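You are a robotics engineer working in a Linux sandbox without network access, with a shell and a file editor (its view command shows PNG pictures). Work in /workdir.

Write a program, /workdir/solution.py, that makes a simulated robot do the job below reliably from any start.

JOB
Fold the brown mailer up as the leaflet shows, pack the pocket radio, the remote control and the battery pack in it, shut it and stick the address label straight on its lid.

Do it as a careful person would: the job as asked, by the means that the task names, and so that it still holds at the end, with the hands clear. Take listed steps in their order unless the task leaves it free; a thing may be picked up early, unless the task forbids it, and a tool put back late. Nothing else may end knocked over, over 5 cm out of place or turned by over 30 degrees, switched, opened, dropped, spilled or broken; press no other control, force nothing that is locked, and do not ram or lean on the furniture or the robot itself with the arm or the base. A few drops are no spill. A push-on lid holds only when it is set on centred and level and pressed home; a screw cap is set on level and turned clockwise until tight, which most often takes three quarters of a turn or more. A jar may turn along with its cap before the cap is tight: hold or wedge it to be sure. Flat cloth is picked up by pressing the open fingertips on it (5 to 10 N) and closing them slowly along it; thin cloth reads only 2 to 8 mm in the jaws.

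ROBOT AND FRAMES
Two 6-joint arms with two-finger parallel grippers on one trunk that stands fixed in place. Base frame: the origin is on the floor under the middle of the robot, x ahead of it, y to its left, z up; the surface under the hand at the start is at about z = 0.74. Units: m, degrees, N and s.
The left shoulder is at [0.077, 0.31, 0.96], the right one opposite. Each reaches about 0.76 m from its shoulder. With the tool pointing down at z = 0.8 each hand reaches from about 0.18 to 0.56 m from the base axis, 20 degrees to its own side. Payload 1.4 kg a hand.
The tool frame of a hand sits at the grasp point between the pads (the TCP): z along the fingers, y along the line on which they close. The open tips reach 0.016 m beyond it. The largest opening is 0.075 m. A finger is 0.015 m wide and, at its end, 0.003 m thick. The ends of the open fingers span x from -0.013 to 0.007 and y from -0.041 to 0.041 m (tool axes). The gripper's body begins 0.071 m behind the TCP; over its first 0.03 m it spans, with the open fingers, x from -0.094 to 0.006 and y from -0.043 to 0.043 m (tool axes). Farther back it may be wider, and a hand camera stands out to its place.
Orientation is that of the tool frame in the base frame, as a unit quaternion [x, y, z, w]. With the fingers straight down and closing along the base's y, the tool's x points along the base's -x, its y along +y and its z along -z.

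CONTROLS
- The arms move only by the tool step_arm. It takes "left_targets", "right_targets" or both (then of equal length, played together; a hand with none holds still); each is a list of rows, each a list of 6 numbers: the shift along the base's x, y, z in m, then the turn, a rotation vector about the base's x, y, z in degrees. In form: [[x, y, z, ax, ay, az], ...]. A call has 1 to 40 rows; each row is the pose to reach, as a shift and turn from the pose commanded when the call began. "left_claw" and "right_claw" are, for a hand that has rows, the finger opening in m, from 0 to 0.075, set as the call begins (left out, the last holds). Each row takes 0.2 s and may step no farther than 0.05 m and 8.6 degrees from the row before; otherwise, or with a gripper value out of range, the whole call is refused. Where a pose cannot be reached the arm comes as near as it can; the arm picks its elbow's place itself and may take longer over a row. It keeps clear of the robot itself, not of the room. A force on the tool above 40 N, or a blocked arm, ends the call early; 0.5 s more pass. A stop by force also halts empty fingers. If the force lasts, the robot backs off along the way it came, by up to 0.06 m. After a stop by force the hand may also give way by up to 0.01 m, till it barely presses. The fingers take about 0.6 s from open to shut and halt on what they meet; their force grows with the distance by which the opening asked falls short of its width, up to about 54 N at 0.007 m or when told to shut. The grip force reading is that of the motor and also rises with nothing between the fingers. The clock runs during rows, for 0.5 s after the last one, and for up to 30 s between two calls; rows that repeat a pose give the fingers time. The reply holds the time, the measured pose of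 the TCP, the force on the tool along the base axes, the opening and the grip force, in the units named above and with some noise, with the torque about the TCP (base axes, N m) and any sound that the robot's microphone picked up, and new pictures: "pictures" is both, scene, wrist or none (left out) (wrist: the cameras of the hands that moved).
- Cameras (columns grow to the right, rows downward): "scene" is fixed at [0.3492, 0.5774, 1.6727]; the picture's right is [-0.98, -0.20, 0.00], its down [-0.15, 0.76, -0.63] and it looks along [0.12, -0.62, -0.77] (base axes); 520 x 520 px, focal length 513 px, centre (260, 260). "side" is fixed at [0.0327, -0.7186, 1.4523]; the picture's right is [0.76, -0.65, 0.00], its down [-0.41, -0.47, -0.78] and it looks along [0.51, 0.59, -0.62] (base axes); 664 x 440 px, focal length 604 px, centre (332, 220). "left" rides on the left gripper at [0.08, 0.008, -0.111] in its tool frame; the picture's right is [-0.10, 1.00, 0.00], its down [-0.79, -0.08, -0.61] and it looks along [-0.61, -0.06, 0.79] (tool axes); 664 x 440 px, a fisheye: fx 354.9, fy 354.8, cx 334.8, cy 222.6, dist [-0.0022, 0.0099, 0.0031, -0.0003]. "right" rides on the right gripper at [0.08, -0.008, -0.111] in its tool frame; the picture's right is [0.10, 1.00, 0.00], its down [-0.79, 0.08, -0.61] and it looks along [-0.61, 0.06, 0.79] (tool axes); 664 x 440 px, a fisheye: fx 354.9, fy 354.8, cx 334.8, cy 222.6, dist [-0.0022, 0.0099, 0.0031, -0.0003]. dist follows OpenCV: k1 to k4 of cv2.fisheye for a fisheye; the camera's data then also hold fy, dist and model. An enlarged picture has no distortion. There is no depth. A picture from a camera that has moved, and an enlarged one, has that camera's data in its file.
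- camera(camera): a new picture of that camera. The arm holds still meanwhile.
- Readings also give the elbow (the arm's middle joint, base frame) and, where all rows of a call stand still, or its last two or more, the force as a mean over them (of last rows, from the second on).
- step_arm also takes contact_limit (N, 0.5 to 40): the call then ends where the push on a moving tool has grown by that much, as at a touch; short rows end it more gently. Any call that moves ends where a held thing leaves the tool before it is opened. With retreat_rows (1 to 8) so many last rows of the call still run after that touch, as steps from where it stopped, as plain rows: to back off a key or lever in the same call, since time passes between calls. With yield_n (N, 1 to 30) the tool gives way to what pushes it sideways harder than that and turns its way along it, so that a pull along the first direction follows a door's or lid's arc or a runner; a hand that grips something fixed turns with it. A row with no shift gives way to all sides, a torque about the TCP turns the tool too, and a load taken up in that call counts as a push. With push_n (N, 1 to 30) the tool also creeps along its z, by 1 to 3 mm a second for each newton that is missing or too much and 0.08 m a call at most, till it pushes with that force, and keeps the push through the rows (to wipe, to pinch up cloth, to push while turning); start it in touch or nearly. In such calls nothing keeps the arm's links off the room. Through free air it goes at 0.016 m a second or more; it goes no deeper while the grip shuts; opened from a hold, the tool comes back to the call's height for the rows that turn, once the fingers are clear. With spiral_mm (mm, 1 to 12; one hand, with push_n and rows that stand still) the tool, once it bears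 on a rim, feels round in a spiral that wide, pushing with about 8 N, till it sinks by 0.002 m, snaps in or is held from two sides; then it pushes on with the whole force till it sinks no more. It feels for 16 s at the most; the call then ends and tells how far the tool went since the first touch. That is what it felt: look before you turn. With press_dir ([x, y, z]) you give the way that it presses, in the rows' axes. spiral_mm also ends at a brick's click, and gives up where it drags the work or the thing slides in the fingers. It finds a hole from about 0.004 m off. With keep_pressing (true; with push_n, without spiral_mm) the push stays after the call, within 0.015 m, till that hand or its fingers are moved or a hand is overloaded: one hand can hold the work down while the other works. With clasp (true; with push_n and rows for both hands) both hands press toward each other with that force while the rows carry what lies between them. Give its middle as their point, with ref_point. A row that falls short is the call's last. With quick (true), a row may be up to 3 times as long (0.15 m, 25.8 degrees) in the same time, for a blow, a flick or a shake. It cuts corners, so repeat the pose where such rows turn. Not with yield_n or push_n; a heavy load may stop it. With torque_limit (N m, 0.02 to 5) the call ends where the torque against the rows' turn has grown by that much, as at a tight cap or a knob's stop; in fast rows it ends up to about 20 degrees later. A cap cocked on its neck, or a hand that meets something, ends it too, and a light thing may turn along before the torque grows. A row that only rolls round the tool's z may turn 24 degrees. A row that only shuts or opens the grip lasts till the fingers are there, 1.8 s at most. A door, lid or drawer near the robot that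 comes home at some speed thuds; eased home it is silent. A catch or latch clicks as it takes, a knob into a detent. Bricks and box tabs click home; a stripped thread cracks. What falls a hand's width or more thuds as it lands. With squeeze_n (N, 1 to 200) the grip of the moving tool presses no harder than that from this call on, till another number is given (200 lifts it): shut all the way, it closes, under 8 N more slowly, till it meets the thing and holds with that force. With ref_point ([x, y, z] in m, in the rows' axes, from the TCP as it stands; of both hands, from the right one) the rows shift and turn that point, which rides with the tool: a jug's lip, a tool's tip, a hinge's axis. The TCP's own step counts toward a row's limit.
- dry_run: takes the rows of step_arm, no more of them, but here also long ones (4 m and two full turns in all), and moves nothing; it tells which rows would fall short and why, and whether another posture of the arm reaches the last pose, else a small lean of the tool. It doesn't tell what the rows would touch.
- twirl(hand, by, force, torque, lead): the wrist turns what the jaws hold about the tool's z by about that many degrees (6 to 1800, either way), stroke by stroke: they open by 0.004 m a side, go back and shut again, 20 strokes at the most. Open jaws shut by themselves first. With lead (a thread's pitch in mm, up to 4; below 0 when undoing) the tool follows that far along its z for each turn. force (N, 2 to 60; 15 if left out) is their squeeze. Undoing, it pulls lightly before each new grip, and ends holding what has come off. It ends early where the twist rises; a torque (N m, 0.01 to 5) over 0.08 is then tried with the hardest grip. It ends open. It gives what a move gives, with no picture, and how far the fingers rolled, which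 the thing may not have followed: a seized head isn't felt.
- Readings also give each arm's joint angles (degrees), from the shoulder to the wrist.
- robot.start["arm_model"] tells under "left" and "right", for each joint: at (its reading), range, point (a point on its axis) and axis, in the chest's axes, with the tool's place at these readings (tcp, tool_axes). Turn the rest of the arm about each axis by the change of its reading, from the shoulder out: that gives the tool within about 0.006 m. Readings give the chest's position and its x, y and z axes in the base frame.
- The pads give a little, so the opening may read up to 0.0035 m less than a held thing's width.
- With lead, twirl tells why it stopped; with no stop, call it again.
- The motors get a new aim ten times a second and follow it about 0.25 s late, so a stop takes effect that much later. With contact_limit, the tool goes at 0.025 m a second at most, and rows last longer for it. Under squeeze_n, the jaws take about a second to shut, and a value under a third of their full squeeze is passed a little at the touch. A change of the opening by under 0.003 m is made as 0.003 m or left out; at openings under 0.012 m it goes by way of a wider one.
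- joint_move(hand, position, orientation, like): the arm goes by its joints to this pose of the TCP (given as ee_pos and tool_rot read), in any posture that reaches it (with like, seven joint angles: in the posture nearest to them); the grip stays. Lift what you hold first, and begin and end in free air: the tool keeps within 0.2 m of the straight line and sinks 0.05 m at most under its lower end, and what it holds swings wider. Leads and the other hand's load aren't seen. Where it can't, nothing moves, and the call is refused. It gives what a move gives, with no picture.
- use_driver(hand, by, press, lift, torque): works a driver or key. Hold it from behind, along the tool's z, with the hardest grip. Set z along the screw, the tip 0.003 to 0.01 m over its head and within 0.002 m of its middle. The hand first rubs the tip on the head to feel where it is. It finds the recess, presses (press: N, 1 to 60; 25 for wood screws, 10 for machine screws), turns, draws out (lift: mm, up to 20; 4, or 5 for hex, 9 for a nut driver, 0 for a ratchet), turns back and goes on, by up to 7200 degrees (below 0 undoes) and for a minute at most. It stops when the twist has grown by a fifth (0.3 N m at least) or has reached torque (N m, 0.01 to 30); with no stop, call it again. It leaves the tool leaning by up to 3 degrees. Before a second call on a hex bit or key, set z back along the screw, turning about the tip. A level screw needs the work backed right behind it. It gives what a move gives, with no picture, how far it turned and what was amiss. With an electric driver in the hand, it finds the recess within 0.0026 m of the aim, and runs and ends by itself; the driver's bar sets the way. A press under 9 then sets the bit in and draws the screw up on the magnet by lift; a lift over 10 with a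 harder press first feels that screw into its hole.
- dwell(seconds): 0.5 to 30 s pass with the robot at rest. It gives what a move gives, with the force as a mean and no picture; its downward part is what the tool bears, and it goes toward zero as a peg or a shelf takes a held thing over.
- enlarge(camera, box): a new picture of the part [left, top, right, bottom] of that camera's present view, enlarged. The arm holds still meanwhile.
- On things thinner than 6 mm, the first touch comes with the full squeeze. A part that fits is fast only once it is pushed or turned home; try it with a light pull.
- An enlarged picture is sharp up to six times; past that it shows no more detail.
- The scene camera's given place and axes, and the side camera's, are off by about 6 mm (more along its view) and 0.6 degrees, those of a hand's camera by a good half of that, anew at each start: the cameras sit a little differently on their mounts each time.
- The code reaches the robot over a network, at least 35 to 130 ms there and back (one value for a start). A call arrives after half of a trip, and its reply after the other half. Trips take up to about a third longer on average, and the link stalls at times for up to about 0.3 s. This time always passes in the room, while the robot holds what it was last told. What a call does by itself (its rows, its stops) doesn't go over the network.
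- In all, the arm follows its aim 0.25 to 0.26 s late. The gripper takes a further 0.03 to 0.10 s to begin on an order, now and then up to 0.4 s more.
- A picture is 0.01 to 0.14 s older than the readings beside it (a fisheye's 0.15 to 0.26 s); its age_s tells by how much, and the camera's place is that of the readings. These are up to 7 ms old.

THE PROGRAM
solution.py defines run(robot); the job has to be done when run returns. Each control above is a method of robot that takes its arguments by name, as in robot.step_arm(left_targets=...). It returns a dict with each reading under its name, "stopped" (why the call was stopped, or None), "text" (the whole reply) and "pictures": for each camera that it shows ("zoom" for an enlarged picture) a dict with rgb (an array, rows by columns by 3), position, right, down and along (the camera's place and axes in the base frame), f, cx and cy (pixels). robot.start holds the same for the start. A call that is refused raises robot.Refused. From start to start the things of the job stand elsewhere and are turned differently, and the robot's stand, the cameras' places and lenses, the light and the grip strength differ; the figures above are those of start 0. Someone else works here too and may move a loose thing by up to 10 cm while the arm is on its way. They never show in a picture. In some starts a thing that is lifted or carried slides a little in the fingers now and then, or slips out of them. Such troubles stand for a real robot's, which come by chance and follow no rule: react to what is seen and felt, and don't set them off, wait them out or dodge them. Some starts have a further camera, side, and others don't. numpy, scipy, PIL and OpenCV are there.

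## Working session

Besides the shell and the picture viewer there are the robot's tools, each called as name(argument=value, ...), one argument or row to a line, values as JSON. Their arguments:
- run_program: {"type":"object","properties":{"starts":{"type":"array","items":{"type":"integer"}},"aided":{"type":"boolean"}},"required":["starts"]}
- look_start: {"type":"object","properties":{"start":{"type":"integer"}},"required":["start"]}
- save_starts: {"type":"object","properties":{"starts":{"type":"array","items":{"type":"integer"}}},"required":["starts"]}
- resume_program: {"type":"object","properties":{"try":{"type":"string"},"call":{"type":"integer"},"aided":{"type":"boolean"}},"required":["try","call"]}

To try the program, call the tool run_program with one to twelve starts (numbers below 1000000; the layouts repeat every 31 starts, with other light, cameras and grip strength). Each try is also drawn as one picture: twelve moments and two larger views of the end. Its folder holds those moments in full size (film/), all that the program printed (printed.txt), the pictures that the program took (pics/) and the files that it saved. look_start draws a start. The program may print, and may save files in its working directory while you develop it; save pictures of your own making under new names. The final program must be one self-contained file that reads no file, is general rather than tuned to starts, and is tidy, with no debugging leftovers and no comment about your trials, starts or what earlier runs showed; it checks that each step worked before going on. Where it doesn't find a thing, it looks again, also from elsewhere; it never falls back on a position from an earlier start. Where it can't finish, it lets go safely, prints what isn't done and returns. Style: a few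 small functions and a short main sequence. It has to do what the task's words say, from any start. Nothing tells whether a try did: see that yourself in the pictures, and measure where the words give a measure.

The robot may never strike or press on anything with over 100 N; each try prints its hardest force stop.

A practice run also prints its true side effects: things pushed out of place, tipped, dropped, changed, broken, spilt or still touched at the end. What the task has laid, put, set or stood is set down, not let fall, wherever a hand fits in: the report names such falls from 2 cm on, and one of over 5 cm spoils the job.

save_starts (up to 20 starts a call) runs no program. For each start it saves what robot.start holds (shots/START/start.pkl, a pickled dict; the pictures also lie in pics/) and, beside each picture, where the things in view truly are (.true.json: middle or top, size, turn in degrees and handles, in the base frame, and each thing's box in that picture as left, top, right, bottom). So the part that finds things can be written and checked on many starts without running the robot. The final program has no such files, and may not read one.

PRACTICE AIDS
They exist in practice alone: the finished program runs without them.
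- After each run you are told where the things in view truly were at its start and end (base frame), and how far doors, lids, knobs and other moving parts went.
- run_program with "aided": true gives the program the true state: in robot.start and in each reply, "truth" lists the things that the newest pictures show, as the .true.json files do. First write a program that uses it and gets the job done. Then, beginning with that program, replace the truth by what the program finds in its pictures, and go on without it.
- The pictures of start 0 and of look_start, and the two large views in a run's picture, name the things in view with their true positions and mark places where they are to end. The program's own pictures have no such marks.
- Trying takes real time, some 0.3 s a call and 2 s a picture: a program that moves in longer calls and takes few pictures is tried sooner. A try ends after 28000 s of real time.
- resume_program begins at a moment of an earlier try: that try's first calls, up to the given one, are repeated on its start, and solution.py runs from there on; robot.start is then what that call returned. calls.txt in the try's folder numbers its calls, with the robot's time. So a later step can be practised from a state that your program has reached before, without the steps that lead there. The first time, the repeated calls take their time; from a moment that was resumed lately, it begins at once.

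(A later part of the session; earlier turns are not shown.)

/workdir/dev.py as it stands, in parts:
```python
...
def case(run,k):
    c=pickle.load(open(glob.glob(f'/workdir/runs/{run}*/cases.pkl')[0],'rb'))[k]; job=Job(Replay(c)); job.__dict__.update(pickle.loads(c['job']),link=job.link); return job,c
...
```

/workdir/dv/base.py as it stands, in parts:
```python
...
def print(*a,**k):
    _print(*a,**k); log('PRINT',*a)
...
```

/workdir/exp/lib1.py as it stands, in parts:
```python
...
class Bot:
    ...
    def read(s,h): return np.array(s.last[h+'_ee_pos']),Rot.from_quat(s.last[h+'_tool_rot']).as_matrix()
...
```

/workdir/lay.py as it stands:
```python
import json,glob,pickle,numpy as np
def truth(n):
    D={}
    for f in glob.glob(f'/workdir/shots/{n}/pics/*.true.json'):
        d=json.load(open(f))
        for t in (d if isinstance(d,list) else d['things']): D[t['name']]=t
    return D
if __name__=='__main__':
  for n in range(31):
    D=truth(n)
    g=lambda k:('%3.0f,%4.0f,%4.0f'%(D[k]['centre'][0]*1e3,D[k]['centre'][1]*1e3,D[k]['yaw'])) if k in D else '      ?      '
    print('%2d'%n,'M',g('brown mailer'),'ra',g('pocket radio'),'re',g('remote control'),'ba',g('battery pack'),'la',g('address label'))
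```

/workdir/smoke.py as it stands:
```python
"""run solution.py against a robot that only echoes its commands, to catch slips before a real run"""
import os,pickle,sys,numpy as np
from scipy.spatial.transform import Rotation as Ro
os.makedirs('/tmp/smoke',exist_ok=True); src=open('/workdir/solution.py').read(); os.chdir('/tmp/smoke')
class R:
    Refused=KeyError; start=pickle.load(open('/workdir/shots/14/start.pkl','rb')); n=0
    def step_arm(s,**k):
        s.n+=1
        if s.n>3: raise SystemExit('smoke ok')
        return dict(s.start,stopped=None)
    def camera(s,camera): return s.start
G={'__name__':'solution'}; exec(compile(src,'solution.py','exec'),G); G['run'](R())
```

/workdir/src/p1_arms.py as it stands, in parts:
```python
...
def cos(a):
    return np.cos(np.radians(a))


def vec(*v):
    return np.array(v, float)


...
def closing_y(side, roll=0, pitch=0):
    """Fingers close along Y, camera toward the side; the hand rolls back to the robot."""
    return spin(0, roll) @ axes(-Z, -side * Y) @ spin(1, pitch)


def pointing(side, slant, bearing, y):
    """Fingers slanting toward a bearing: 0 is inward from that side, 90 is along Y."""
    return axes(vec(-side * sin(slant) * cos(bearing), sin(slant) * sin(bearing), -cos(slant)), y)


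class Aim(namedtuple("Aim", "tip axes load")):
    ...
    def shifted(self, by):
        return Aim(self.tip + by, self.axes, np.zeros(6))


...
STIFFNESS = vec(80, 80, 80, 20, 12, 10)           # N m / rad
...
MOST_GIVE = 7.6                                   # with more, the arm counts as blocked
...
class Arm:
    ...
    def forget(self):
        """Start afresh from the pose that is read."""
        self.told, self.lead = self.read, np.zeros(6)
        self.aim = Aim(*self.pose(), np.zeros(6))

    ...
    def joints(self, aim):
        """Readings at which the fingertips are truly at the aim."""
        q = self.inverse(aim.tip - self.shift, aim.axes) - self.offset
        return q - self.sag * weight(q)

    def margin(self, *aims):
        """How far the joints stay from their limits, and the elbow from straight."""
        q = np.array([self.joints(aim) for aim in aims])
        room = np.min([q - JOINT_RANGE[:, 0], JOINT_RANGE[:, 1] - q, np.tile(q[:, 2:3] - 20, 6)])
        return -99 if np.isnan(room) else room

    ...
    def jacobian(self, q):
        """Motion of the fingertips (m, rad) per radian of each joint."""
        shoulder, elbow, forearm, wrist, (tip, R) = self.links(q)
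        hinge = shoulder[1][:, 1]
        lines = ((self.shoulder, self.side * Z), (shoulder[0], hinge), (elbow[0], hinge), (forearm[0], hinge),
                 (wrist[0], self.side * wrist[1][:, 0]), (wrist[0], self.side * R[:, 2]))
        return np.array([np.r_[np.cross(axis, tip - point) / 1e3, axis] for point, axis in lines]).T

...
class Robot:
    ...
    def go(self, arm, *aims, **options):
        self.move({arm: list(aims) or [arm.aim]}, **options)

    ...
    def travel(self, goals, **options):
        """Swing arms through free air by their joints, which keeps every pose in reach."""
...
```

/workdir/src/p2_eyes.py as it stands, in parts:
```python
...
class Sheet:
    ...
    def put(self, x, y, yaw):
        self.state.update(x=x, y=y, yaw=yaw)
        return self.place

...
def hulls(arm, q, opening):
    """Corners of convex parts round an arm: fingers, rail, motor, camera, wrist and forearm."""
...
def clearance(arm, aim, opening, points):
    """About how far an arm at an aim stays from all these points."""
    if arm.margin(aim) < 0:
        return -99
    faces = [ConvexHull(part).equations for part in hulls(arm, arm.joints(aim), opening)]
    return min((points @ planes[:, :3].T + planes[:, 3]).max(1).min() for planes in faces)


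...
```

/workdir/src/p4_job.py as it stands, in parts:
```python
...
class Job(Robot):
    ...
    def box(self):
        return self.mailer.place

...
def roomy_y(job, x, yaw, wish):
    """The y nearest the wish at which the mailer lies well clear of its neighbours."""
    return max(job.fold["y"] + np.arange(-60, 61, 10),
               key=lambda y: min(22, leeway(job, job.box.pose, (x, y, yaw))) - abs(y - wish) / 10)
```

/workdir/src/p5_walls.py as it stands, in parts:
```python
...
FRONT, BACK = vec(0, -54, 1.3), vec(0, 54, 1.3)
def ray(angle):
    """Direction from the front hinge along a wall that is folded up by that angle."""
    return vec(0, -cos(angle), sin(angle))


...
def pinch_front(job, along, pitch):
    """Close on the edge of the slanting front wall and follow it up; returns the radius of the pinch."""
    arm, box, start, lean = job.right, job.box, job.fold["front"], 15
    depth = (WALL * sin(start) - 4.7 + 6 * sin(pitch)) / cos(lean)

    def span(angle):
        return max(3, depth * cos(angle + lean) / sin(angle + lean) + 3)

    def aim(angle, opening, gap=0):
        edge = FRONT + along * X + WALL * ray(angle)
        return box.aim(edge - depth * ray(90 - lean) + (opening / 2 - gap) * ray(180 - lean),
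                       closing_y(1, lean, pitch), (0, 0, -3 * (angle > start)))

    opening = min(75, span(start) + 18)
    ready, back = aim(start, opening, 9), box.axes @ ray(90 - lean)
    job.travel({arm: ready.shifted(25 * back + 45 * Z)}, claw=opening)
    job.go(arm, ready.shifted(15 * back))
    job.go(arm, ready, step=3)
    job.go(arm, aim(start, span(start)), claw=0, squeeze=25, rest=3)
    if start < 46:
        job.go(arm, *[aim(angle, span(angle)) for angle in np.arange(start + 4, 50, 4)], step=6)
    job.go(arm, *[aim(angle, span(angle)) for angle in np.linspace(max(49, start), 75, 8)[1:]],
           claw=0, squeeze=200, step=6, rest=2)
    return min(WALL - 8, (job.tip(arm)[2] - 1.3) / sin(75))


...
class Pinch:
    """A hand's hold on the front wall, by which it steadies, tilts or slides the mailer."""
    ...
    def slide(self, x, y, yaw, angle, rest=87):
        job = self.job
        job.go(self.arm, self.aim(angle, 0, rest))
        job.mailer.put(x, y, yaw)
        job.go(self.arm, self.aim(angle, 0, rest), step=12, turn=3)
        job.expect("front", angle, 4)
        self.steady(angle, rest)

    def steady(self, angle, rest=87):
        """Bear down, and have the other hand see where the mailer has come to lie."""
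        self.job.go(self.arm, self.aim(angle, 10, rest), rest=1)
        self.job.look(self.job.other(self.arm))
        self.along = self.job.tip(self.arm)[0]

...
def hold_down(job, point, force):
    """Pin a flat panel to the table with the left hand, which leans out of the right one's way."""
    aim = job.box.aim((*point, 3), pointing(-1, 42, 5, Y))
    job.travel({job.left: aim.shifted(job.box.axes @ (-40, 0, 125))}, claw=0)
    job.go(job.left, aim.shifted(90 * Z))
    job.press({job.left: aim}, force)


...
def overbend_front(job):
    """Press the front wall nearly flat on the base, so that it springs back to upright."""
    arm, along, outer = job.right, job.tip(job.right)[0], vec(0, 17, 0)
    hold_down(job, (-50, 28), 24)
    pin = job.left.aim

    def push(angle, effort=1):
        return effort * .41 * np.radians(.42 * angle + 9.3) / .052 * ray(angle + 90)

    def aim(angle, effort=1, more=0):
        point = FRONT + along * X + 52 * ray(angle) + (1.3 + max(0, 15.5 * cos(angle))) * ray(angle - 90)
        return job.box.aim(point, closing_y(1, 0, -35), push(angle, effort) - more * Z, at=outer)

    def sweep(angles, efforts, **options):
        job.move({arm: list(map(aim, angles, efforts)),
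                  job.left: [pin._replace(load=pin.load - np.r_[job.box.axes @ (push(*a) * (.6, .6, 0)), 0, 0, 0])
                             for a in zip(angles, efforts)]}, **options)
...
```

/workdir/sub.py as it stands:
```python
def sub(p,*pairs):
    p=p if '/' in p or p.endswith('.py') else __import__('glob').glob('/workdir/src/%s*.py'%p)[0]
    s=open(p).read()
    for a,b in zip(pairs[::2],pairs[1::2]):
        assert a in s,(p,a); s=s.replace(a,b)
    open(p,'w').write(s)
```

```bash
cd /workdir && cat > t1.py <<'EOF'
from dev import *
job,c=case('136_start18',11)
job.left.take; 
def arm_points(arm,aim,op):
    P=[]
    for part in hulls(arm,arm.joints(aim),op): P.append(np.linspace(part[:,None],part[None],9).reshape(-1,3))
    return np.concatenate(P)
for pose in ((385,-150,-92),(385,-75,-92),(420,0,-90),(385,60,-92)):
  job.mailer.put(*pose)
  for px in (-50,-45,-40):
    pin=job.box.aim((px,28,3),pointing(-1,42,5,Y)); P=arm_points(job.left,pin,0)
    out=[]
    for along in (64,40,30,20,10):
        def aim(angle):
            point = FRONT + along * X + 52 * ray(angle) + (1.3 + max(0, 15.5 * cos(angle))) * ray(angle - 90)
            return job.box.aim(point, closing_y(1, 0, -35), at=vec(0,17,0))
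        out.append((along,round(min(clearance(job.right,aim(a),34,P) for a in (65,90,130,170))),round(job.right.margin(*map(aim,(65,90,130,170))))))
    print(pose,px,out)
EOF
python3 t1.py
```

```text
(385, -150, -92) -50 [(64, 37, 34), (40, 20, 35), (30, 14, 35), (20, 8, 35), (10, -1, 36)]
(385, -150, -92) -45 [(64, 33, 34), (40, 17, 35), (30, 11, 35), (20, 4, 35), (10, -2, 36)]
(385, -150, -92) -40 [(64, 29, 34), (40, 14, 35), (30, 8, 35), (20, -1, 35), (10, -5, 36)]
(385, -75, -92) -50 [(64, 37, 36), (40, 20, 38), (30, 14, 38), (20, 8, 39), (10, -1, 40)]
(385, -75, -92) -45 [(64, 33, 36), (40, 17, 38), (30, 11, 38), (20, 4, 39), (10, -2, 40)]
(385, -75, -92) -40 [(64, 29, 36), (40, 14, 38), (30, 8, 38), (20, -1, 39), (10, -5, 40)]
(420, 0, -90) -50 [(64, 37, 52), (40, 20, 54), (30, 14, 56), (20, 8, 57), (10, -1, 59)]
(420, 0, -90) -45 [(64, 33, 52), (40, 17, 54), (30, 11, 56), (20, 4, 57), (10, -2, 59)]
(420, 0, -90) -40 [(64, 29, 52), (40, 14, 54), (30, 8, 56), (20, -1, 57), (10, -5, 59)]
(385, 60, -92) -50 [(64, 37, 51), (40, 20, 55), (30, 14, 57), (20, 8, 59), (10, -1, 61)]
(385, 60, -92) -45 [(64, 33, 51), (40, 17, 55), (30, 11, 57), (20, 4, 59), (10, -2, 61)]
(385, 60, -92) -40 [(64, 29, 51), (40, 14, 55), (30, 8, 57), (20, -1, 59), (10, -5, 61)]
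```

```bash
cd /workdir && cat > e.py <<'EOF'
from sub import sub
sub('p1','''MOST_GIVE = 7.6                                   # with more, the arm counts as blocked
''','''MOST_GIVE, MOST_OFFSET = 7.6, .125                # with more (degrees, m), the arm counts as blocked
''',
'''        give = np.degrees(self.jacobian(q).T @ aim.load / STIFFNESS)
        give /= max(1, abs(give[:3]).max() / MOST_GIVE)
''','''        J = self.jacobian(q)
        give = np.degrees(J.T @ aim.load / STIFFNESS)
        give /= max(1, abs(give[:3]).max() / MOST_GIVE, np.linalg.norm(J[:3] @ np.radians(give)) / MOST_OFFSET)
''',
'''        short = [f"{key}: {reply[key]}" for key in reply if "out of reach" in key]
        for arm in rows:
            arm.told = poses[arm][-1]
        for arm in self.arms if reply["stopped"] else rows if short else ():
            arm.forget()
''','''        for arm in rows:
            arm.told = poses[arm][-1]
        for arm in self.arms if reply["stopped"] else ():
            arm.forget()
        short = [f"out of reach by {m} m and {a} degrees" for m, a in re.findall(SHORTFALL, reply["text"])
                 if float(m) > .006 or float(a) > 6]
''',
'''TIP = vec(0, 0, 16)                               # from the TCP to the fingertips
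''','''TIP = vec(0, 0, 16)                               # from the TCP to the fingertips
SHORTFALL = r"short by ([\\d.]+) m and ([\\d.]+) degrees"
''')
EOF
python3 e.py; grep -rh -A3 -B3 "out of reach" runs/136_start18*/calls.txt | cut -c1-600 | head; ls runs/136_start18*; sed -n 1,40p dry.py
```

```text
calls.txt
cases.pkl
film
film.png
log.txt
marks.pkl
pics
printed.txt
solution.py
"""offline dry run with ideal arms: reach and clearance over the layouts.  dry.py [-v] [layouts]"""
import sys,traceback,collections
from dev import *
import dev
from scipy.spatial import cKDTree
G=dev.__dict__
def boxpts(lo,hi,d=6):
    g=[np.linspace(a,b,max(2,int((b-a)/d)+1)) for a,b in zip(lo,hi)]; P=np.stack(np.meshgrid(*g),-1).reshape(-1,3)
    return P[((P<=np.array(lo)+1e-6)|(P>=np.array(hi)-1e-6)).any(1)]
_F=[]
for z in np.arange(16,-58,-4.):
    x0=np.interp(-z,[-16,0,20,35,45,50,60],[-6,-24,-43,-58,-75,-93,-93]); t=np.interp(-z,[-16,10,55],[2.5,5,22])
    _F+=[(x,y,z-16) for x in np.linspace(x0,5.5,max(2,int((5.5-x0)/6))) for y in (0,t)]
_F=np.array(_F); _A=np.radians(np.arange(0,360,24))
_B=np.r_[boxpts((-97,-48,-101),(6,48,-76),10),[(-44.4+30*np.cos(t),30*np.sin(t),z) for t in _A for z in np.arange(-215,-100,12)]]
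_K=np.r_[boxpts((66,-13,-150),(94,13,-122),9),[(x,0,-136) for x in range(-18,70,8)]]
_MOT=np.array([(x,r*np.cos(t),r*np.sin(t)) for t in _A for x in np.arange(-92,31,12) for r in ((30,15) if x==-92 else (30,))])
_J4=np.array([(32*np.cos(t),y,32*np.sin(t)) for t in _A for y in np.arange(-36,37,12)]+[(25*np.cos(t),25*np.sin(t),z) for t in _A for z in range(0,70,15)])
_FA=np.array([(30*np.cos(t),30*np.sin(t),z) for t in _A for z in range(20,250,16)])
def cloud(arm,q,w):
    C=arm.links(arm.bent(q)); p,R=C[-1]; f=_F+Y*max(w,0)/2; T=lambda P,k:P@C[k][1].T+C[k][0]
    return T(np.r_[f,f*(1,-1,1)],4),T(np.r_[_B,_K-8*arm.side*Y],4),np.r_[T(_MOT,3),T(_J4,2),T(_FA,1)]
_PP={}
for n,(_,_,_,P) in mailer_panels().items():
    P=np.array(P,np.float32); lo,hi=P.min(0),P.max(0); g=np.stack(np.meshgrid(np.arange(lo[0],hi[0],4),np.arange(lo[1],hi[1],4)),-1).reshape(-1,2)
    g=g[[cv2.pointPolygonTest(P,(float(x),float(y)),False)>=0 for x,y in g]]
    E=np.concatenate([np.linspace(a,b,int(np.linalg.norm(b-a)/3)+2) for a,b in zip(P,np.roll(P,-1,0))]); g=np.r_[g,E]; _PP[n]=np.c_[g,np.zeros(len(g))]
def card(sheet):
    s=copy.copy(sheet); s.owner=np.concatenate([[k]*len(p) for k,p in enumerate(_PP.values())]); P=s.posed(s.state,np.concatenate(list(_PP.values())))[0]; return P,s.owner
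import copy
NAMES=list(_PP); SZ={'remote control':(124,38,16),'pocket radio':(90,54,16),'battery pack':(52,30,16)}
def where(): return '<'.join('%s:%d'%(f.name,f.lineno) for f in traceback.extract_stack()[::-1] if f.name not in('where','fold_left','fold_right','raise_walls','shear','play','move','go','both','travel','press','step_back','let_go','review','<lambda>','attempt') and '/src/' in f.filename)
REP=collections.defaultdict(dict)
def note(w,what,v): d=REP[w,what]; d[N]=min(d.get(N,999),round(v))
def play(job,rows,options):
    w=where(); st=[f.name for f in traceback.extract_stack()]; free='travel' in st or getattr(job,'check',0)
    for a in rows:
        m=a.margin(*rows[a])
        if m<4: note(w,a.name[0]+' margin',m)
        if m<.5: note(w,'q',int(np.argmin(np.min([np.minimum(a.joints(x)-JOINT_RANGE[:,0],JOINT_RANGE[:,1]-a.joints(x)) for x in rows[a]],0)))+1)
```

```bash
cd /workdir && cat > e.py <<'EOF'
from sub import sub
sub('p5','''    job.travel({arm: ready.shifted(25 * back + 45 * Z)}, claw=opening)
    job.go(arm, ready.shifted(15 * back))
''','''    job.travel({arm: ready.shifted(max(25, depth + 15) * back + 35 * Z)}, claw=opening)
    job.go(arm, ready.shifted(max(15, depth + 10) * back), ready.shifted(15 * back), step=18)
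''',
'''    hold_down(job, (-50, 28), 24)
    pin = job.left.aim

    def push(angle, effort=1):
        return effort * .41 * np.radians(.42 * angle + 9.3) / .052 * ray(angle + 90)
''','''    hold_down(job, (-40, 28), 24)
    pin = job.left.aim

    def push(angle, effort=1):
        """The pad's friction turns the push toward the pin and the table, so that the mailer doesn't slew."""
        slant = np.interp(angle, (125, 160), (.3, 0)) * (X + ray(angle))
        return effort * .41 * np.radians(.42 * angle + 9.3) / .052 * (ray(angle + 90) - slant)
''','closing_y(1, 0, -35), push','closing_y(1, 0, -42), push',
'''    def steady(self''','''    def square(self, rest):
        job = self.job
        x = max(385, job.edge + 75)
        self.slide(x, roomy_y(job, x, -92, -75), -92, 80, rest)

    def steady(self''')
EOF
sed -i 's/^'"'''"'    def steady(self.*$/XX/' /dev/null; python3 - <<'EOF'
import re
s=open('/workdir/e.py').read()
s=s[:s.index(",\n'''    def steady(self'''")]+")\n"
open('/workdir/e.py','w').write(s)
EOF
python3 e.py; sed -i 's/for px in (-50,-45,-40)/for px in (-40,)/; s/closing_y(1, 0, -35)/closing_y(1, 0, -42)/; s/(64,40,30,20,10)/(70,64,58,52)/' t1.py; python3 t1.py; grep -h "sweep.*overbend_front:1139" runs/13[56]*/log.txt | cut -c30-110
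```

```text
(385, -150, -92) -40 [(70, 47, 28), (64, 43, 30), (58, 39, 31), (52, 35, 32)]
(385, -75, -92) -40 [(70, 47, 33), (64, 43, 33), (58, 39, 33), (52, 35, 33)]
(420, 0, -90) -40 [(70, 47, 47), (64, 43, 47), (58, 39, 48), (52, 35, 48)]
(385, 60, -92) -40 [(70, 47, 44), (64, 43, 45), (58, 39, 46), (52, 35, 47)]
nd_front:1139 R[ 64 -50  52]>[ 69 -38  52] o34.3 f[0 3 3] s5 L[-50  28   6]>[-49 
nd_front:1139 R[ 66 -50  52]>[ 69 -36  55] o34.2 f[-1  3  1] s4 L[-50  28   7]>[-
nd_front:1139 R[ 61 -50  52]>[ 64 -31  60] o34.0 f[0 0 0] s1 L[-50  28   7]>[-46 
nd_front:1139 R[ 60 -50  52]>[ 60 -18  66] o34.2 f[ 0 -1  0] s3 L[-50  28   7]>[-
nd_front:1139 R[ 60 -50  52]>[ 62 -46  58] o34.0 f[0 0 0] s1 L[-50  28   8]>[-42 
nd_front:1139 R[ 65 -50  52]>[ 72 -36  53] o34.4 f[-2  3  1] s6 L[-50  28   6]>[-
nd_front:1139 R[ 62 -50  52]>[ 68 -35  51] o34.2 f[-2  4  2] s6 L[-50  28   8]>[-
nd_front:1139 R[ 63 -50  52]>[ 66 -37  54] o34.3 f[-2  4  1] s5 L[-50  28   8]>[-
nd_front:1139 R[ 64 -50  52]>[ 71 -38  51] o34.5 f[-3  4  0] s4 L[-50  28   6]>[-
nd_front:1139 R[ 65 -50  52]>[ 71 -34  57] o34.2 f[-3  4 -2] s5 L[-50  28   9]>[-
nd_front:1139 R[ 63 -50  52]>[ 69 -37  49] o34.3 f[0 2 5] s4 L[-50  28   8]>[-52 sed: couldn't edit /dev/null: not a regular file
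```

```bash
cd /workdir && cat > e.py <<'EOF'
from sub import sub
sub('p5','hold_down(job, (-40, 28), 24)','hold_down(job, (-34, 28), 24)',
'''def raise_back(job):''','''def work_place(job):
    """A pose of the mailer with raised walls that both hands reach well."""
    x = max(385, job.edge + 75)
    return x, roomy_y(job, x, -92, -75), -92


def raise_back(job):''',
'''    x = max(385, job.edge + 75)
    goal = x, roomy_y(job, x, -92, -75), -92
    box =''','''    goal = work_place(job)
    box =''',
'''        raise_back(job)
    overbend_front(job)''','''        raise_back(job)
    else:
        Pinch(job, job.right, -30).slide(*work_place(job), 80, 55)
    overbend_front(job)''')
EOF
python3 e.py; cat dv/all.py; ./b all; python3 smoke.py 2>&1 | tail -3; ./dr -overbend -pinch_front -raise_front 2>&1 | tail -12
```

```text
def run(r): drive(r)
2012 solution.py
smoke ok
Traceback (most recent call last):
  File "/workdir/dry.py", line 91, in <module>
    if step is STEPS[0]: job.calls0=job.calls+20
               ~~~~~^^^
KeyError: 0
Traceback (most recent call last):
  File "/workdir/dry.py", line 91, in <module>
    if step is STEPS[0]: job.calls0=job.calls+20
               ~~~~~^^^
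KeyError: 0
```

```bash
cd /workdir && sed -n 41,110p dry.py | cut -c1-220
```

```text
    job.rows+=len(next(iter(rows.values()))); job.calls+=1
    for a in job.arms:
        if a.name+'_claw' in options:
            c=options[a.name+'_claw']*1e3; a.opening=c if c>0 else job.shut_on(a,st)
    P,own=card(job.mailer); T=cKDTree(P)
    O={'feeder':job.label.place.base(boxpts((-60,-21,0),(60,100,75),10))} if not getattr(job,'no_feeder',0) else {}
    for n,s in SZ.items():
        if n in job.items: O[n.split()[-1]]=job.items[n].place.base(boxpts((-s[0]/2,-s[1]/2,0),(s[0]/2,s[1]/2,16),8))
    O={k:cKDTree(v) for k,v in O.items()}
    for k,t in O.items():
        d=t.query(P[P[:,2]<TABLE+(80 if k=='feeder' else 20)],distance_upper_bound=30)[0].min()
        if d<6 and job.calls>job.calls0: note(w.split('<')[-1].split(':')[0],'card:'+k,d)
    n=len(next(iter(rows.values())))
    for i in sorted({*range(0,n,2),n-1}):
        for a in rows:
            q=a.joints(rows[a][i]); a.aim=rows[a][i]
            if not np.isnan(q).any(): a.q=q
        C={a:cloud(a,a.q,a.opening) for a in job.arms}
        for a in rows:
            for nm,g,lim in zip(('fing','hand','arm'),C[a],(4,8,10)):
                nm=a.name[0]+nm
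                if nm[1:]!='fing' or free:
                    d,j=T.query(g,distance_upper_bound=20)
                    if d.min()<lim: note(w,nm+':'+NAMES[own[j[d.argmin()]]],d.min())
                    if g[:,2].min()-TABLE<lim: note(w,nm+':table',g[:,2].min()-TABLE)
                for k,t in O.items():
                    d=t.query(g,distance_upper_bound=30)[0].min()
                    if d<12 and not(nm[1:]=='fing' and ('pack' in w or 'label' in w or 'pick' in w)): note(w,nm+':'+k,d)
                d=np.linalg.norm(np.maximum(0,np.c_[g[:,0]-143,abs(g[:,2]-830)-20]),axis=1).min()
                if d<32: note(w,nm+':body',d)
                h=g[g[:,2]<950]
                if len(h) and np.linalg.norm(h[:,:2]-a.shoulder[:2],axis=1).min()<135: note(w,nm+':shoulder',np.linalg.norm(h[:,:2]-a.shoulder[:2],axis=1).min())
                if g[g[:,2]<TABLE+200,0].max(initial=0)>max(650,D['brown mailer']['centre'][0]*1e3+300): note(w,nm+':leaflet',0)
        d=cKDTree(np.vstack(C[job.left])).query(np.vstack(C[job.right]),distance_upper_bound=60)[0].min()
        if d<40: note(w,'LR',d)
    for a in rows: a.read=a.told=a.links(a.q)[-1]; a.strain=0
Robot.play=play; Robot.settle=lambda *a,**k:None; Arm.force=lambda s:np.zeros(3)
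Job.look=lambda job,*a,**k:None; Job.ear_angle=lambda *a:82
Job.shut_on=lambda job,a,st:60 if 'pry_front' in st else 0 if 'press' in st else 8.5 if {'seat_tabs','hold_side','roll_inner'}&set(st) else 2
G['View']=lambda *a:None; G['calibrate']=lambda *a:None; G['table_edge']=lambda v:EDGE; G['search']=G['fit']=G['spot_in']=lambda *a,**k:1
try: exec(open('/workdir/dryfix.py').read())
except FileNotFoundError: pass
EDGES=pickle.load(open('/workdir/edges.pkl','rb'))
args=[a for a in sys.argv[1:] if a[0]!='-']; opt=[a[1:] for a in sys.argv[1:] if a[0]=='-']
for N in list(map(int,args)) or range(31):
    job=Job(Still(N)); job.link.Refused=KeyError; D=truth(N); job.rows=job.calls=0; job.calls0=999; EDGE=EDGES[N]
    for n,t in {'brown mailer':job.mailer,'address label':job.label,**job.items}.items(): t.put(D[n]['centre'][0]*1e3,D[n]['centre'][1]*1e3,D[n]['yaw'])
    for step in STEPS:
        try: step(job)
        except Trouble as e: note(step.__name__,'TROUBLE '+str(e)[:30],0); break
        if step is STEPS[0]: job.calls0=job.calls+20
        if 'pose' in opt: print(N if step is STEPS[0] else '',job.box.pose.round().astype(int),end='\n' if step is STEPS[-1] else '')
print('calls',job.calls,'rows',job.rows)
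if opt and opt[0][:4]=='dump': pickle.dump(dict(REP),open('/tmp/dry%s.pkl'%opt[0][4],'wb')); sys.exit()
for (w,what),d in REP.items():
    if opt and not any(o in w for o in opt): continue
    v=sorted(d.items(),key=lambda x:x[1]); print(w,what,'n=%d'%len(v),' '.join('%d:%d'%x for x in v[:4]))
```

```bash
cd /workdir && sed -i 's/step is STEPS\[0\]/step is survey/g; s/step is STEPS\[-1\]/step is press_label/' dry.py && ./b; tail -5 solution.py
```

```text
1903 solution.py
            attempt(job, step)
        except Trouble:
            print("not done:", ", ".join(step.__name__ for step in list(STEPS)[done:]))
            return
    print("the mailer is folded, packed, shut and labelled")
```

run_program(
  starts=[18,9],
)

```text
start 18: the program ran to its end; ended at 900 s after 504 calls; force stops 1, the hardest at 40 N; side effects: none; picture: runs/137_start18/film.png
truly, at the start (base frame, m): brown mailer middle [0.362, -0.121, 0.741], turned -125.0 degrees; pocket radio middle [0.299, 0.159, 0.748], turned -99.0 degrees; brown mailer inside top [0.365, -0.123, 0.743], turned -125.0 degrees; remote control middle [0.402, 0.204, 0.748], turned -61.0 degrees; battery pack middle [0.488, 0.151, 0.748], turned -96.0 degrees; address label middle [0.411, -0.52, 0.815], turned -94.0 degrees; brown mailer right outer wall middle [0.286, -0.229, 0.741], turned to -0.0 degrees (shut 90.0, open 0.0); brown mailer back wall middle [0.434, -0.171, 0.741], turned to -0.0 degrees (shut 90.0, open 0.0); brown mailer right back ear middle [0.365, -0.268, 0.741], turned to 0.0 degrees (shut 90.0, open 0.0); brown mailer right wall top middle [0.264, -0.26, 0.741], turned to 0.0 degrees (shut 90.0, open 0.0); brown mailer front wall middle [0.29, -0.071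, 0.741], turned to 0.0 degrees (shut 90.0, open 0.0); brown mailer right front ear middle [0.223, -0.169, 0.741], turned to -0.0 degrees (shut 90.0, open 0.0); brown mailer right inner wall middle [0.243, -0.29, 0.741], turned to 0.0 degrees (shut 90.0, open 0.0); brown mailer right lid wing middle [0.44, -0.313, 0.741], turned to 0.0 degrees (shut 90.0, open 0.0); brown mailer lid middle [0.505, -0.221, 0.741], turned to -0.0 degrees (shut 90.0, open 0.0); brown mailer left back ear middle [0.501, -0.073, 0.741], turned to 0.0 degrees (shut 90.0, open 0.0)
truly, at the end (base frame, m): brown mailer middle [0.421, 0.003, 0.741], turned -60.0 degrees; pocket radio middle [0.425, 0.005, 0.751], turned -59.0 degrees; brown mailer inside top [0.424, 0.005, 0.743], turned -60.0 degrees; remote control middle [0.427, 0.005, 0.767], turned -59.0 degrees; battery pack middle [0.424, 0.008, 0.782], turned -62.0 degrees; address label middle [0.428, -0.014, 0.809], turned -62.0 degrees; brown mailer left wall top middle [0.373, 0.086, 0.81], turned to 83.3 degrees (shut 90.0, open 0.0); brown mailer right wall top middle [0.468, -0.079, 0.81], turned to 83.4 degrees (shut 90.0, open 0.0); brown mailer left back ear middle [0.399, 0.1, 0.774], turned to 89.5 degrees (shut 90.0, open 0.0); brown mailer left outer wall middle [0.372, 0.089, 0.776], turned to 89.6 degrees (shut 90.0, open 0.0); brown mailer right front ear middle [0.441, -0.094, 0.774], turned to 89.5 degrees (shut 90.0, open 0.0); brown mailer left lid wing middle [0.379, 0.08, 0.782], turned to 89.1 degrees (shut 90.0, open 0.0); brown mailer left inner wall middle [0.375, 0.083, 0.777], turned to 96.1 degrees (shut 90.0, open 0.0); brown mailer left front ear middle [0.347, 0.071, 0.774], turned to 89.5 degrees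 (shut 90.0, open 0.0); brown mailer right outer wall middle [0.469, -0.082, 0.776], turned to 89.6 degrees (shut 90.0, open 0.0); brown mailer right lid wing middle [0.465, -0.072, 0.782], turned to 89.1 degrees (shut 90.0, open 0.0)
truly, parts that move: brown mailer right outer wall turns from 90 (shut) to 0 (open) degrees: -0 at the start, -0 to 90.4 on the way, 89.6 at the end; brown mailer back wall turns from 90 (shut) to 0 (open) degrees: -0 at the start, -0.1 to 111 on the way, 91.1 at the end; brown mailer right back ear turns from 90 (shut) to 0 (open) degrees: 0 at the start, 0 to 144.9 on the way, 89.5 at the end; brown mailer right wall top turns from 90 (shut) to 0 (open) degrees: 0 at the start, -0.1 to 99.4 on the way, 83.4 at the end; brown mailer front wall turns from 90 (shut) to 0 (open) degrees: 0 at the start, -2.2 to 160.9 on the way, 89.3 at the end; brown mailer right front ear turns from 90 (shut) to 0 (open) degrees: -0 at the start, -73.2 to 165.2 on the way, 89.5 at the end; brown mailer right inner wall turns from 90 (shut) to 0 (open) degrees: 0 at the start, -0.1 to 110.4 on the way, 96 at the end; brown mailer right lid wing turns from 90 (shut) to 0 (open) degrees: 0 at the start, 0 to 101.3 on the way, 89.1 at the end
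raise_walls: stopped in row 3 (right hand): the force on the tool passed its limit at 40 N (the readings are from after the stop); the commanded pose is now the measured one
the mailer is folded, packed, shut and labelled

start 9: the program ran to its end; ended at 870 s after 499 calls; force stops 0; side effects: none; picture: runs/137_start9/film.png
truly, at the start (base frame, m): brown mailer middle [0.421, -0.152, 0.741], turned -131.0 degrees; pocket radio middle [0.346, 0.181, 0.748], turned -77.0 degrees; brown mailer inside top [0.425, -0.155, 0.743], turned -131.0 degrees; remote control middle [0.424, 0.21, 0.748], turned -97.0 degrees; battery pack middle [0.535, 0.143, 0.748], turned -104.0 degrees; address label middle [0.469, -0.514, 0.815], turned -72.0 degrees; brown mailer right outer wall middle [0.334, -0.252, 0.741], turned to -0.0 degrees (shut 90.0, open 0.0); brown mailer right wall top middle [0.31, -0.28, 0.741], turned to 0.0 degrees (shut 90.0, open 0.0); brown mailer right front ear middle [0.278, -0.185, 0.741], turned to -0.0 degrees (shut 90.0, open 0.0); brown mailer right inner wall middle [0.286, -0.308, 0.741], turned to 0.0 degrees (shut 90.0, open 0.0); brown mailer right back ear middle [0.408, -0.299, 0.741], turned to 0.0 degrees (shut 90.0, open 0.0); brown mailer front wall middle [0.355, -0.094, 0.741], turned to 0.0 degrees (shut 90.0, open 0.0); brown mailer back wall middle [0.488, -0.21, 0.741], turned to -0.0 degrees (shut 90.0, open 0.0); brown mailer right lid wing middle [0.479, -0.351, 0.741], turned to 0.0 degrees (shut 90.0, open 0.0); brown mailer lid middle [0.553, -0.267, 0.741], turned to -0.0 degrees (shut 90.0, open 0.0); teal shorts middle [0.589, 0.459, 0.776], its own corners (two of the hem, then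 the upper outer ends) [[0.539, 0.471, 0.741], [0.545, 0.353, 0.741], [0.655, 0.341, 0.744], [0.677, 0.49, 0.742]], the middle of its top edge [0.609, 0.383, 0.741], 18% lying open
truly, at the end (base frame, m): brown mailer middle [0.431, -0.005, 0.741], turned -61.0 degrees; pocket radio middle [0.436, 0.001, 0.751], turned -61.0 degrees; brown mailer inside top [0.435, -0.003, 0.743], turned -61.0 degrees; remote control middle [0.436, 0.0, 0.767], turned -61.0 degrees; battery pack middle [0.438, -0.001, 0.782], turned -61.0 degrees; address label middle [0.437, -0.026, 0.809], turned -63.0 degrees; brown mailer left wall top middle [0.385, 0.078, 0.81], turned to 85.4 degrees (shut 90.0, open 0.0); brown mailer right wall top middle [0.478, -0.088, 0.81], turned to 85.4 degrees (shut 90.0, open 0.0); brown mailer right front ear middle [0.451, -0.103, 0.774], turned to 89.5 degrees (shut 90.0, open 0.0); brown mailer left back ear middle [0.41, 0.092, 0.774], turned to 89.5 degrees (shut 90.0, open 0.0); brown mailer left outer wall middle [0.383, 0.081, 0.776], turned to 89.6 degrees (shut 90.0, open 0.0); brown mailer left lid wing middle [0.39, 0.072, 0.782], turned to 89.1 degrees (shut 90.0, open 0.0); brown mailer left inner wall middle [0.386, 0.075, 0.777], turned to 94.0 degrees (shut 90.0, open 0.0); brown mailer right outer wall middle [0.479, -0.091, 0.776], turned to 89.6 degrees (shut 90.0, open 0.0); brown mailer right lid wing middle [0.475, -0.081, 0.782], turned to 89.1 degrees (shut 90.0, open 0.0); brown mailer right inner wall middle [0.476, -0.085, 0.777], turned to 94.0 degrees (shut 90.0, open 0.0)
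truly, parts that move: brown mailer right outer wall turns from 90 (shut) to 0 (open) degrees: -0 at the start, -0 to 90.4 on the way, 89.6 at the end; brown mailer right wall top turns from 90 (shut) to 0 (open) degrees: 0 at the start, 0 to 99.5 on the way, 85.4 at the end; brown mailer right front ear turns from 90 (shut) to 0 (open) degrees: -0 at the start, -72.9 to 164.2 on the way, 89.5 at the end; brown mailer right inner wall turns from 90 (shut) to 0 (open) degrees: 0 at the start, -0.1 to 111 on the way, 94 at the end; brown mailer right back ear turns from 90 (shut) to 0 (open) degrees: 0 at the start, 0 to 152.5 on the way, 89.5 at the end; brown mailer front wall turns from 90 (shut) to 0 (open) degrees: 0 at the start, -3.1 to 161.2 on the way, 89.3 at the end; brown mailer back wall turns from 90 (shut) to 0 (open) degrees: -0 at the start, -0.1 to 110.6 on the way, 91.1 at the end; brown mailer right lid wing turns from 90 (shut) to 0 (open) degrees: 0 at the start, 0 to 100.2 on the way, 89.1 at the end
the mailer is folded, packed, shut and labelled
```

```bash
cd /workdir && grep -n -B8 -A3 -i "stop" runs/137_start18/calls.txt | cut -c1-200 | head -30; head -3 runs/137_start18/calls.txt
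```

```text
1 3.0 s step_arm
2 3.1 s camera
3 3.2 s camera
```

View /workdir/runs/137_start18/film.png

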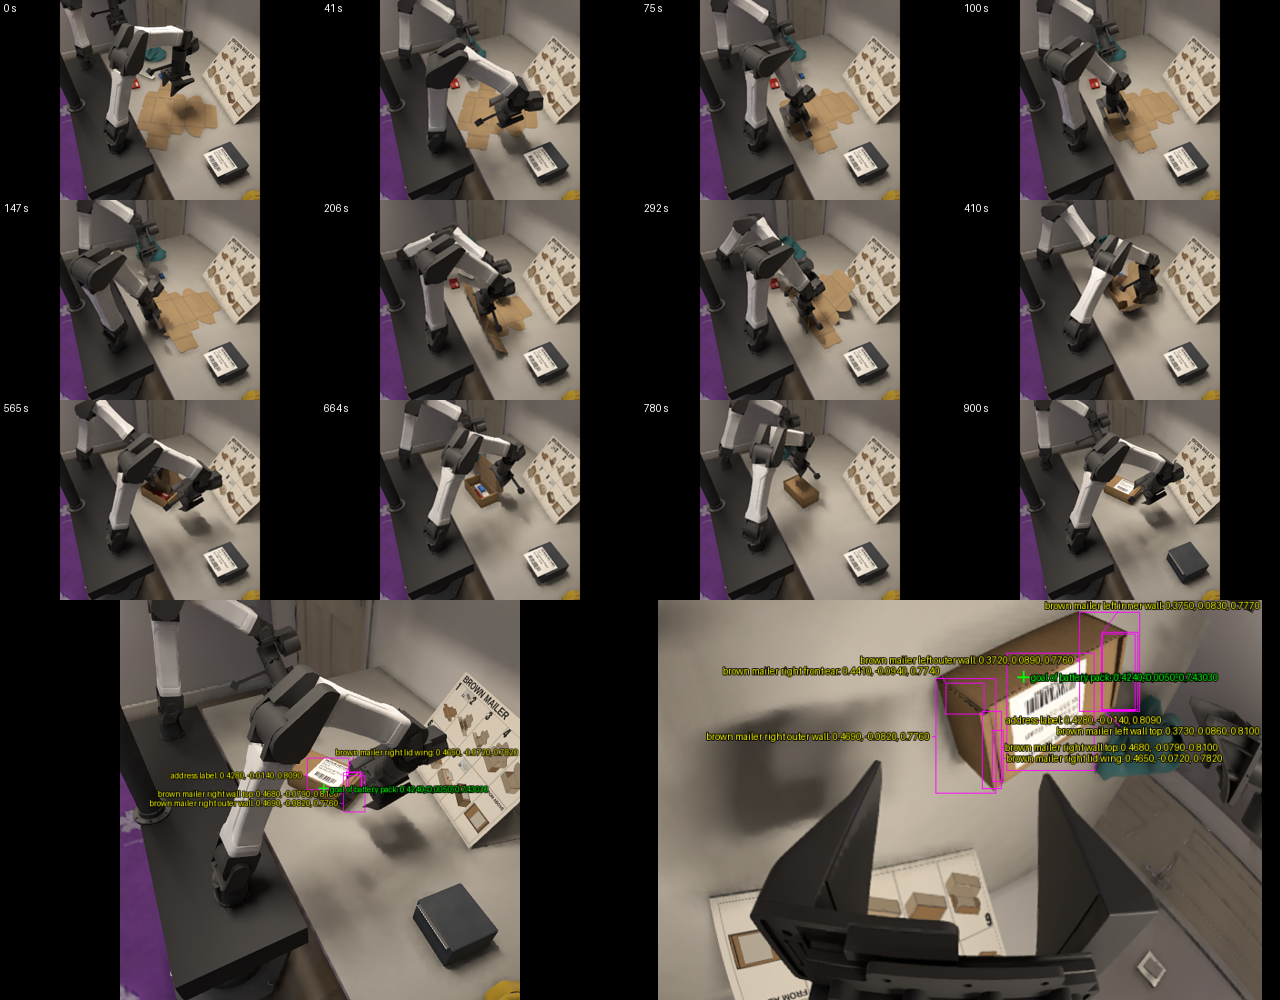

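```bash
cd /workdir && cp solution.py fallback_137.py && ./b all
```

```text
2012 solution.py
```

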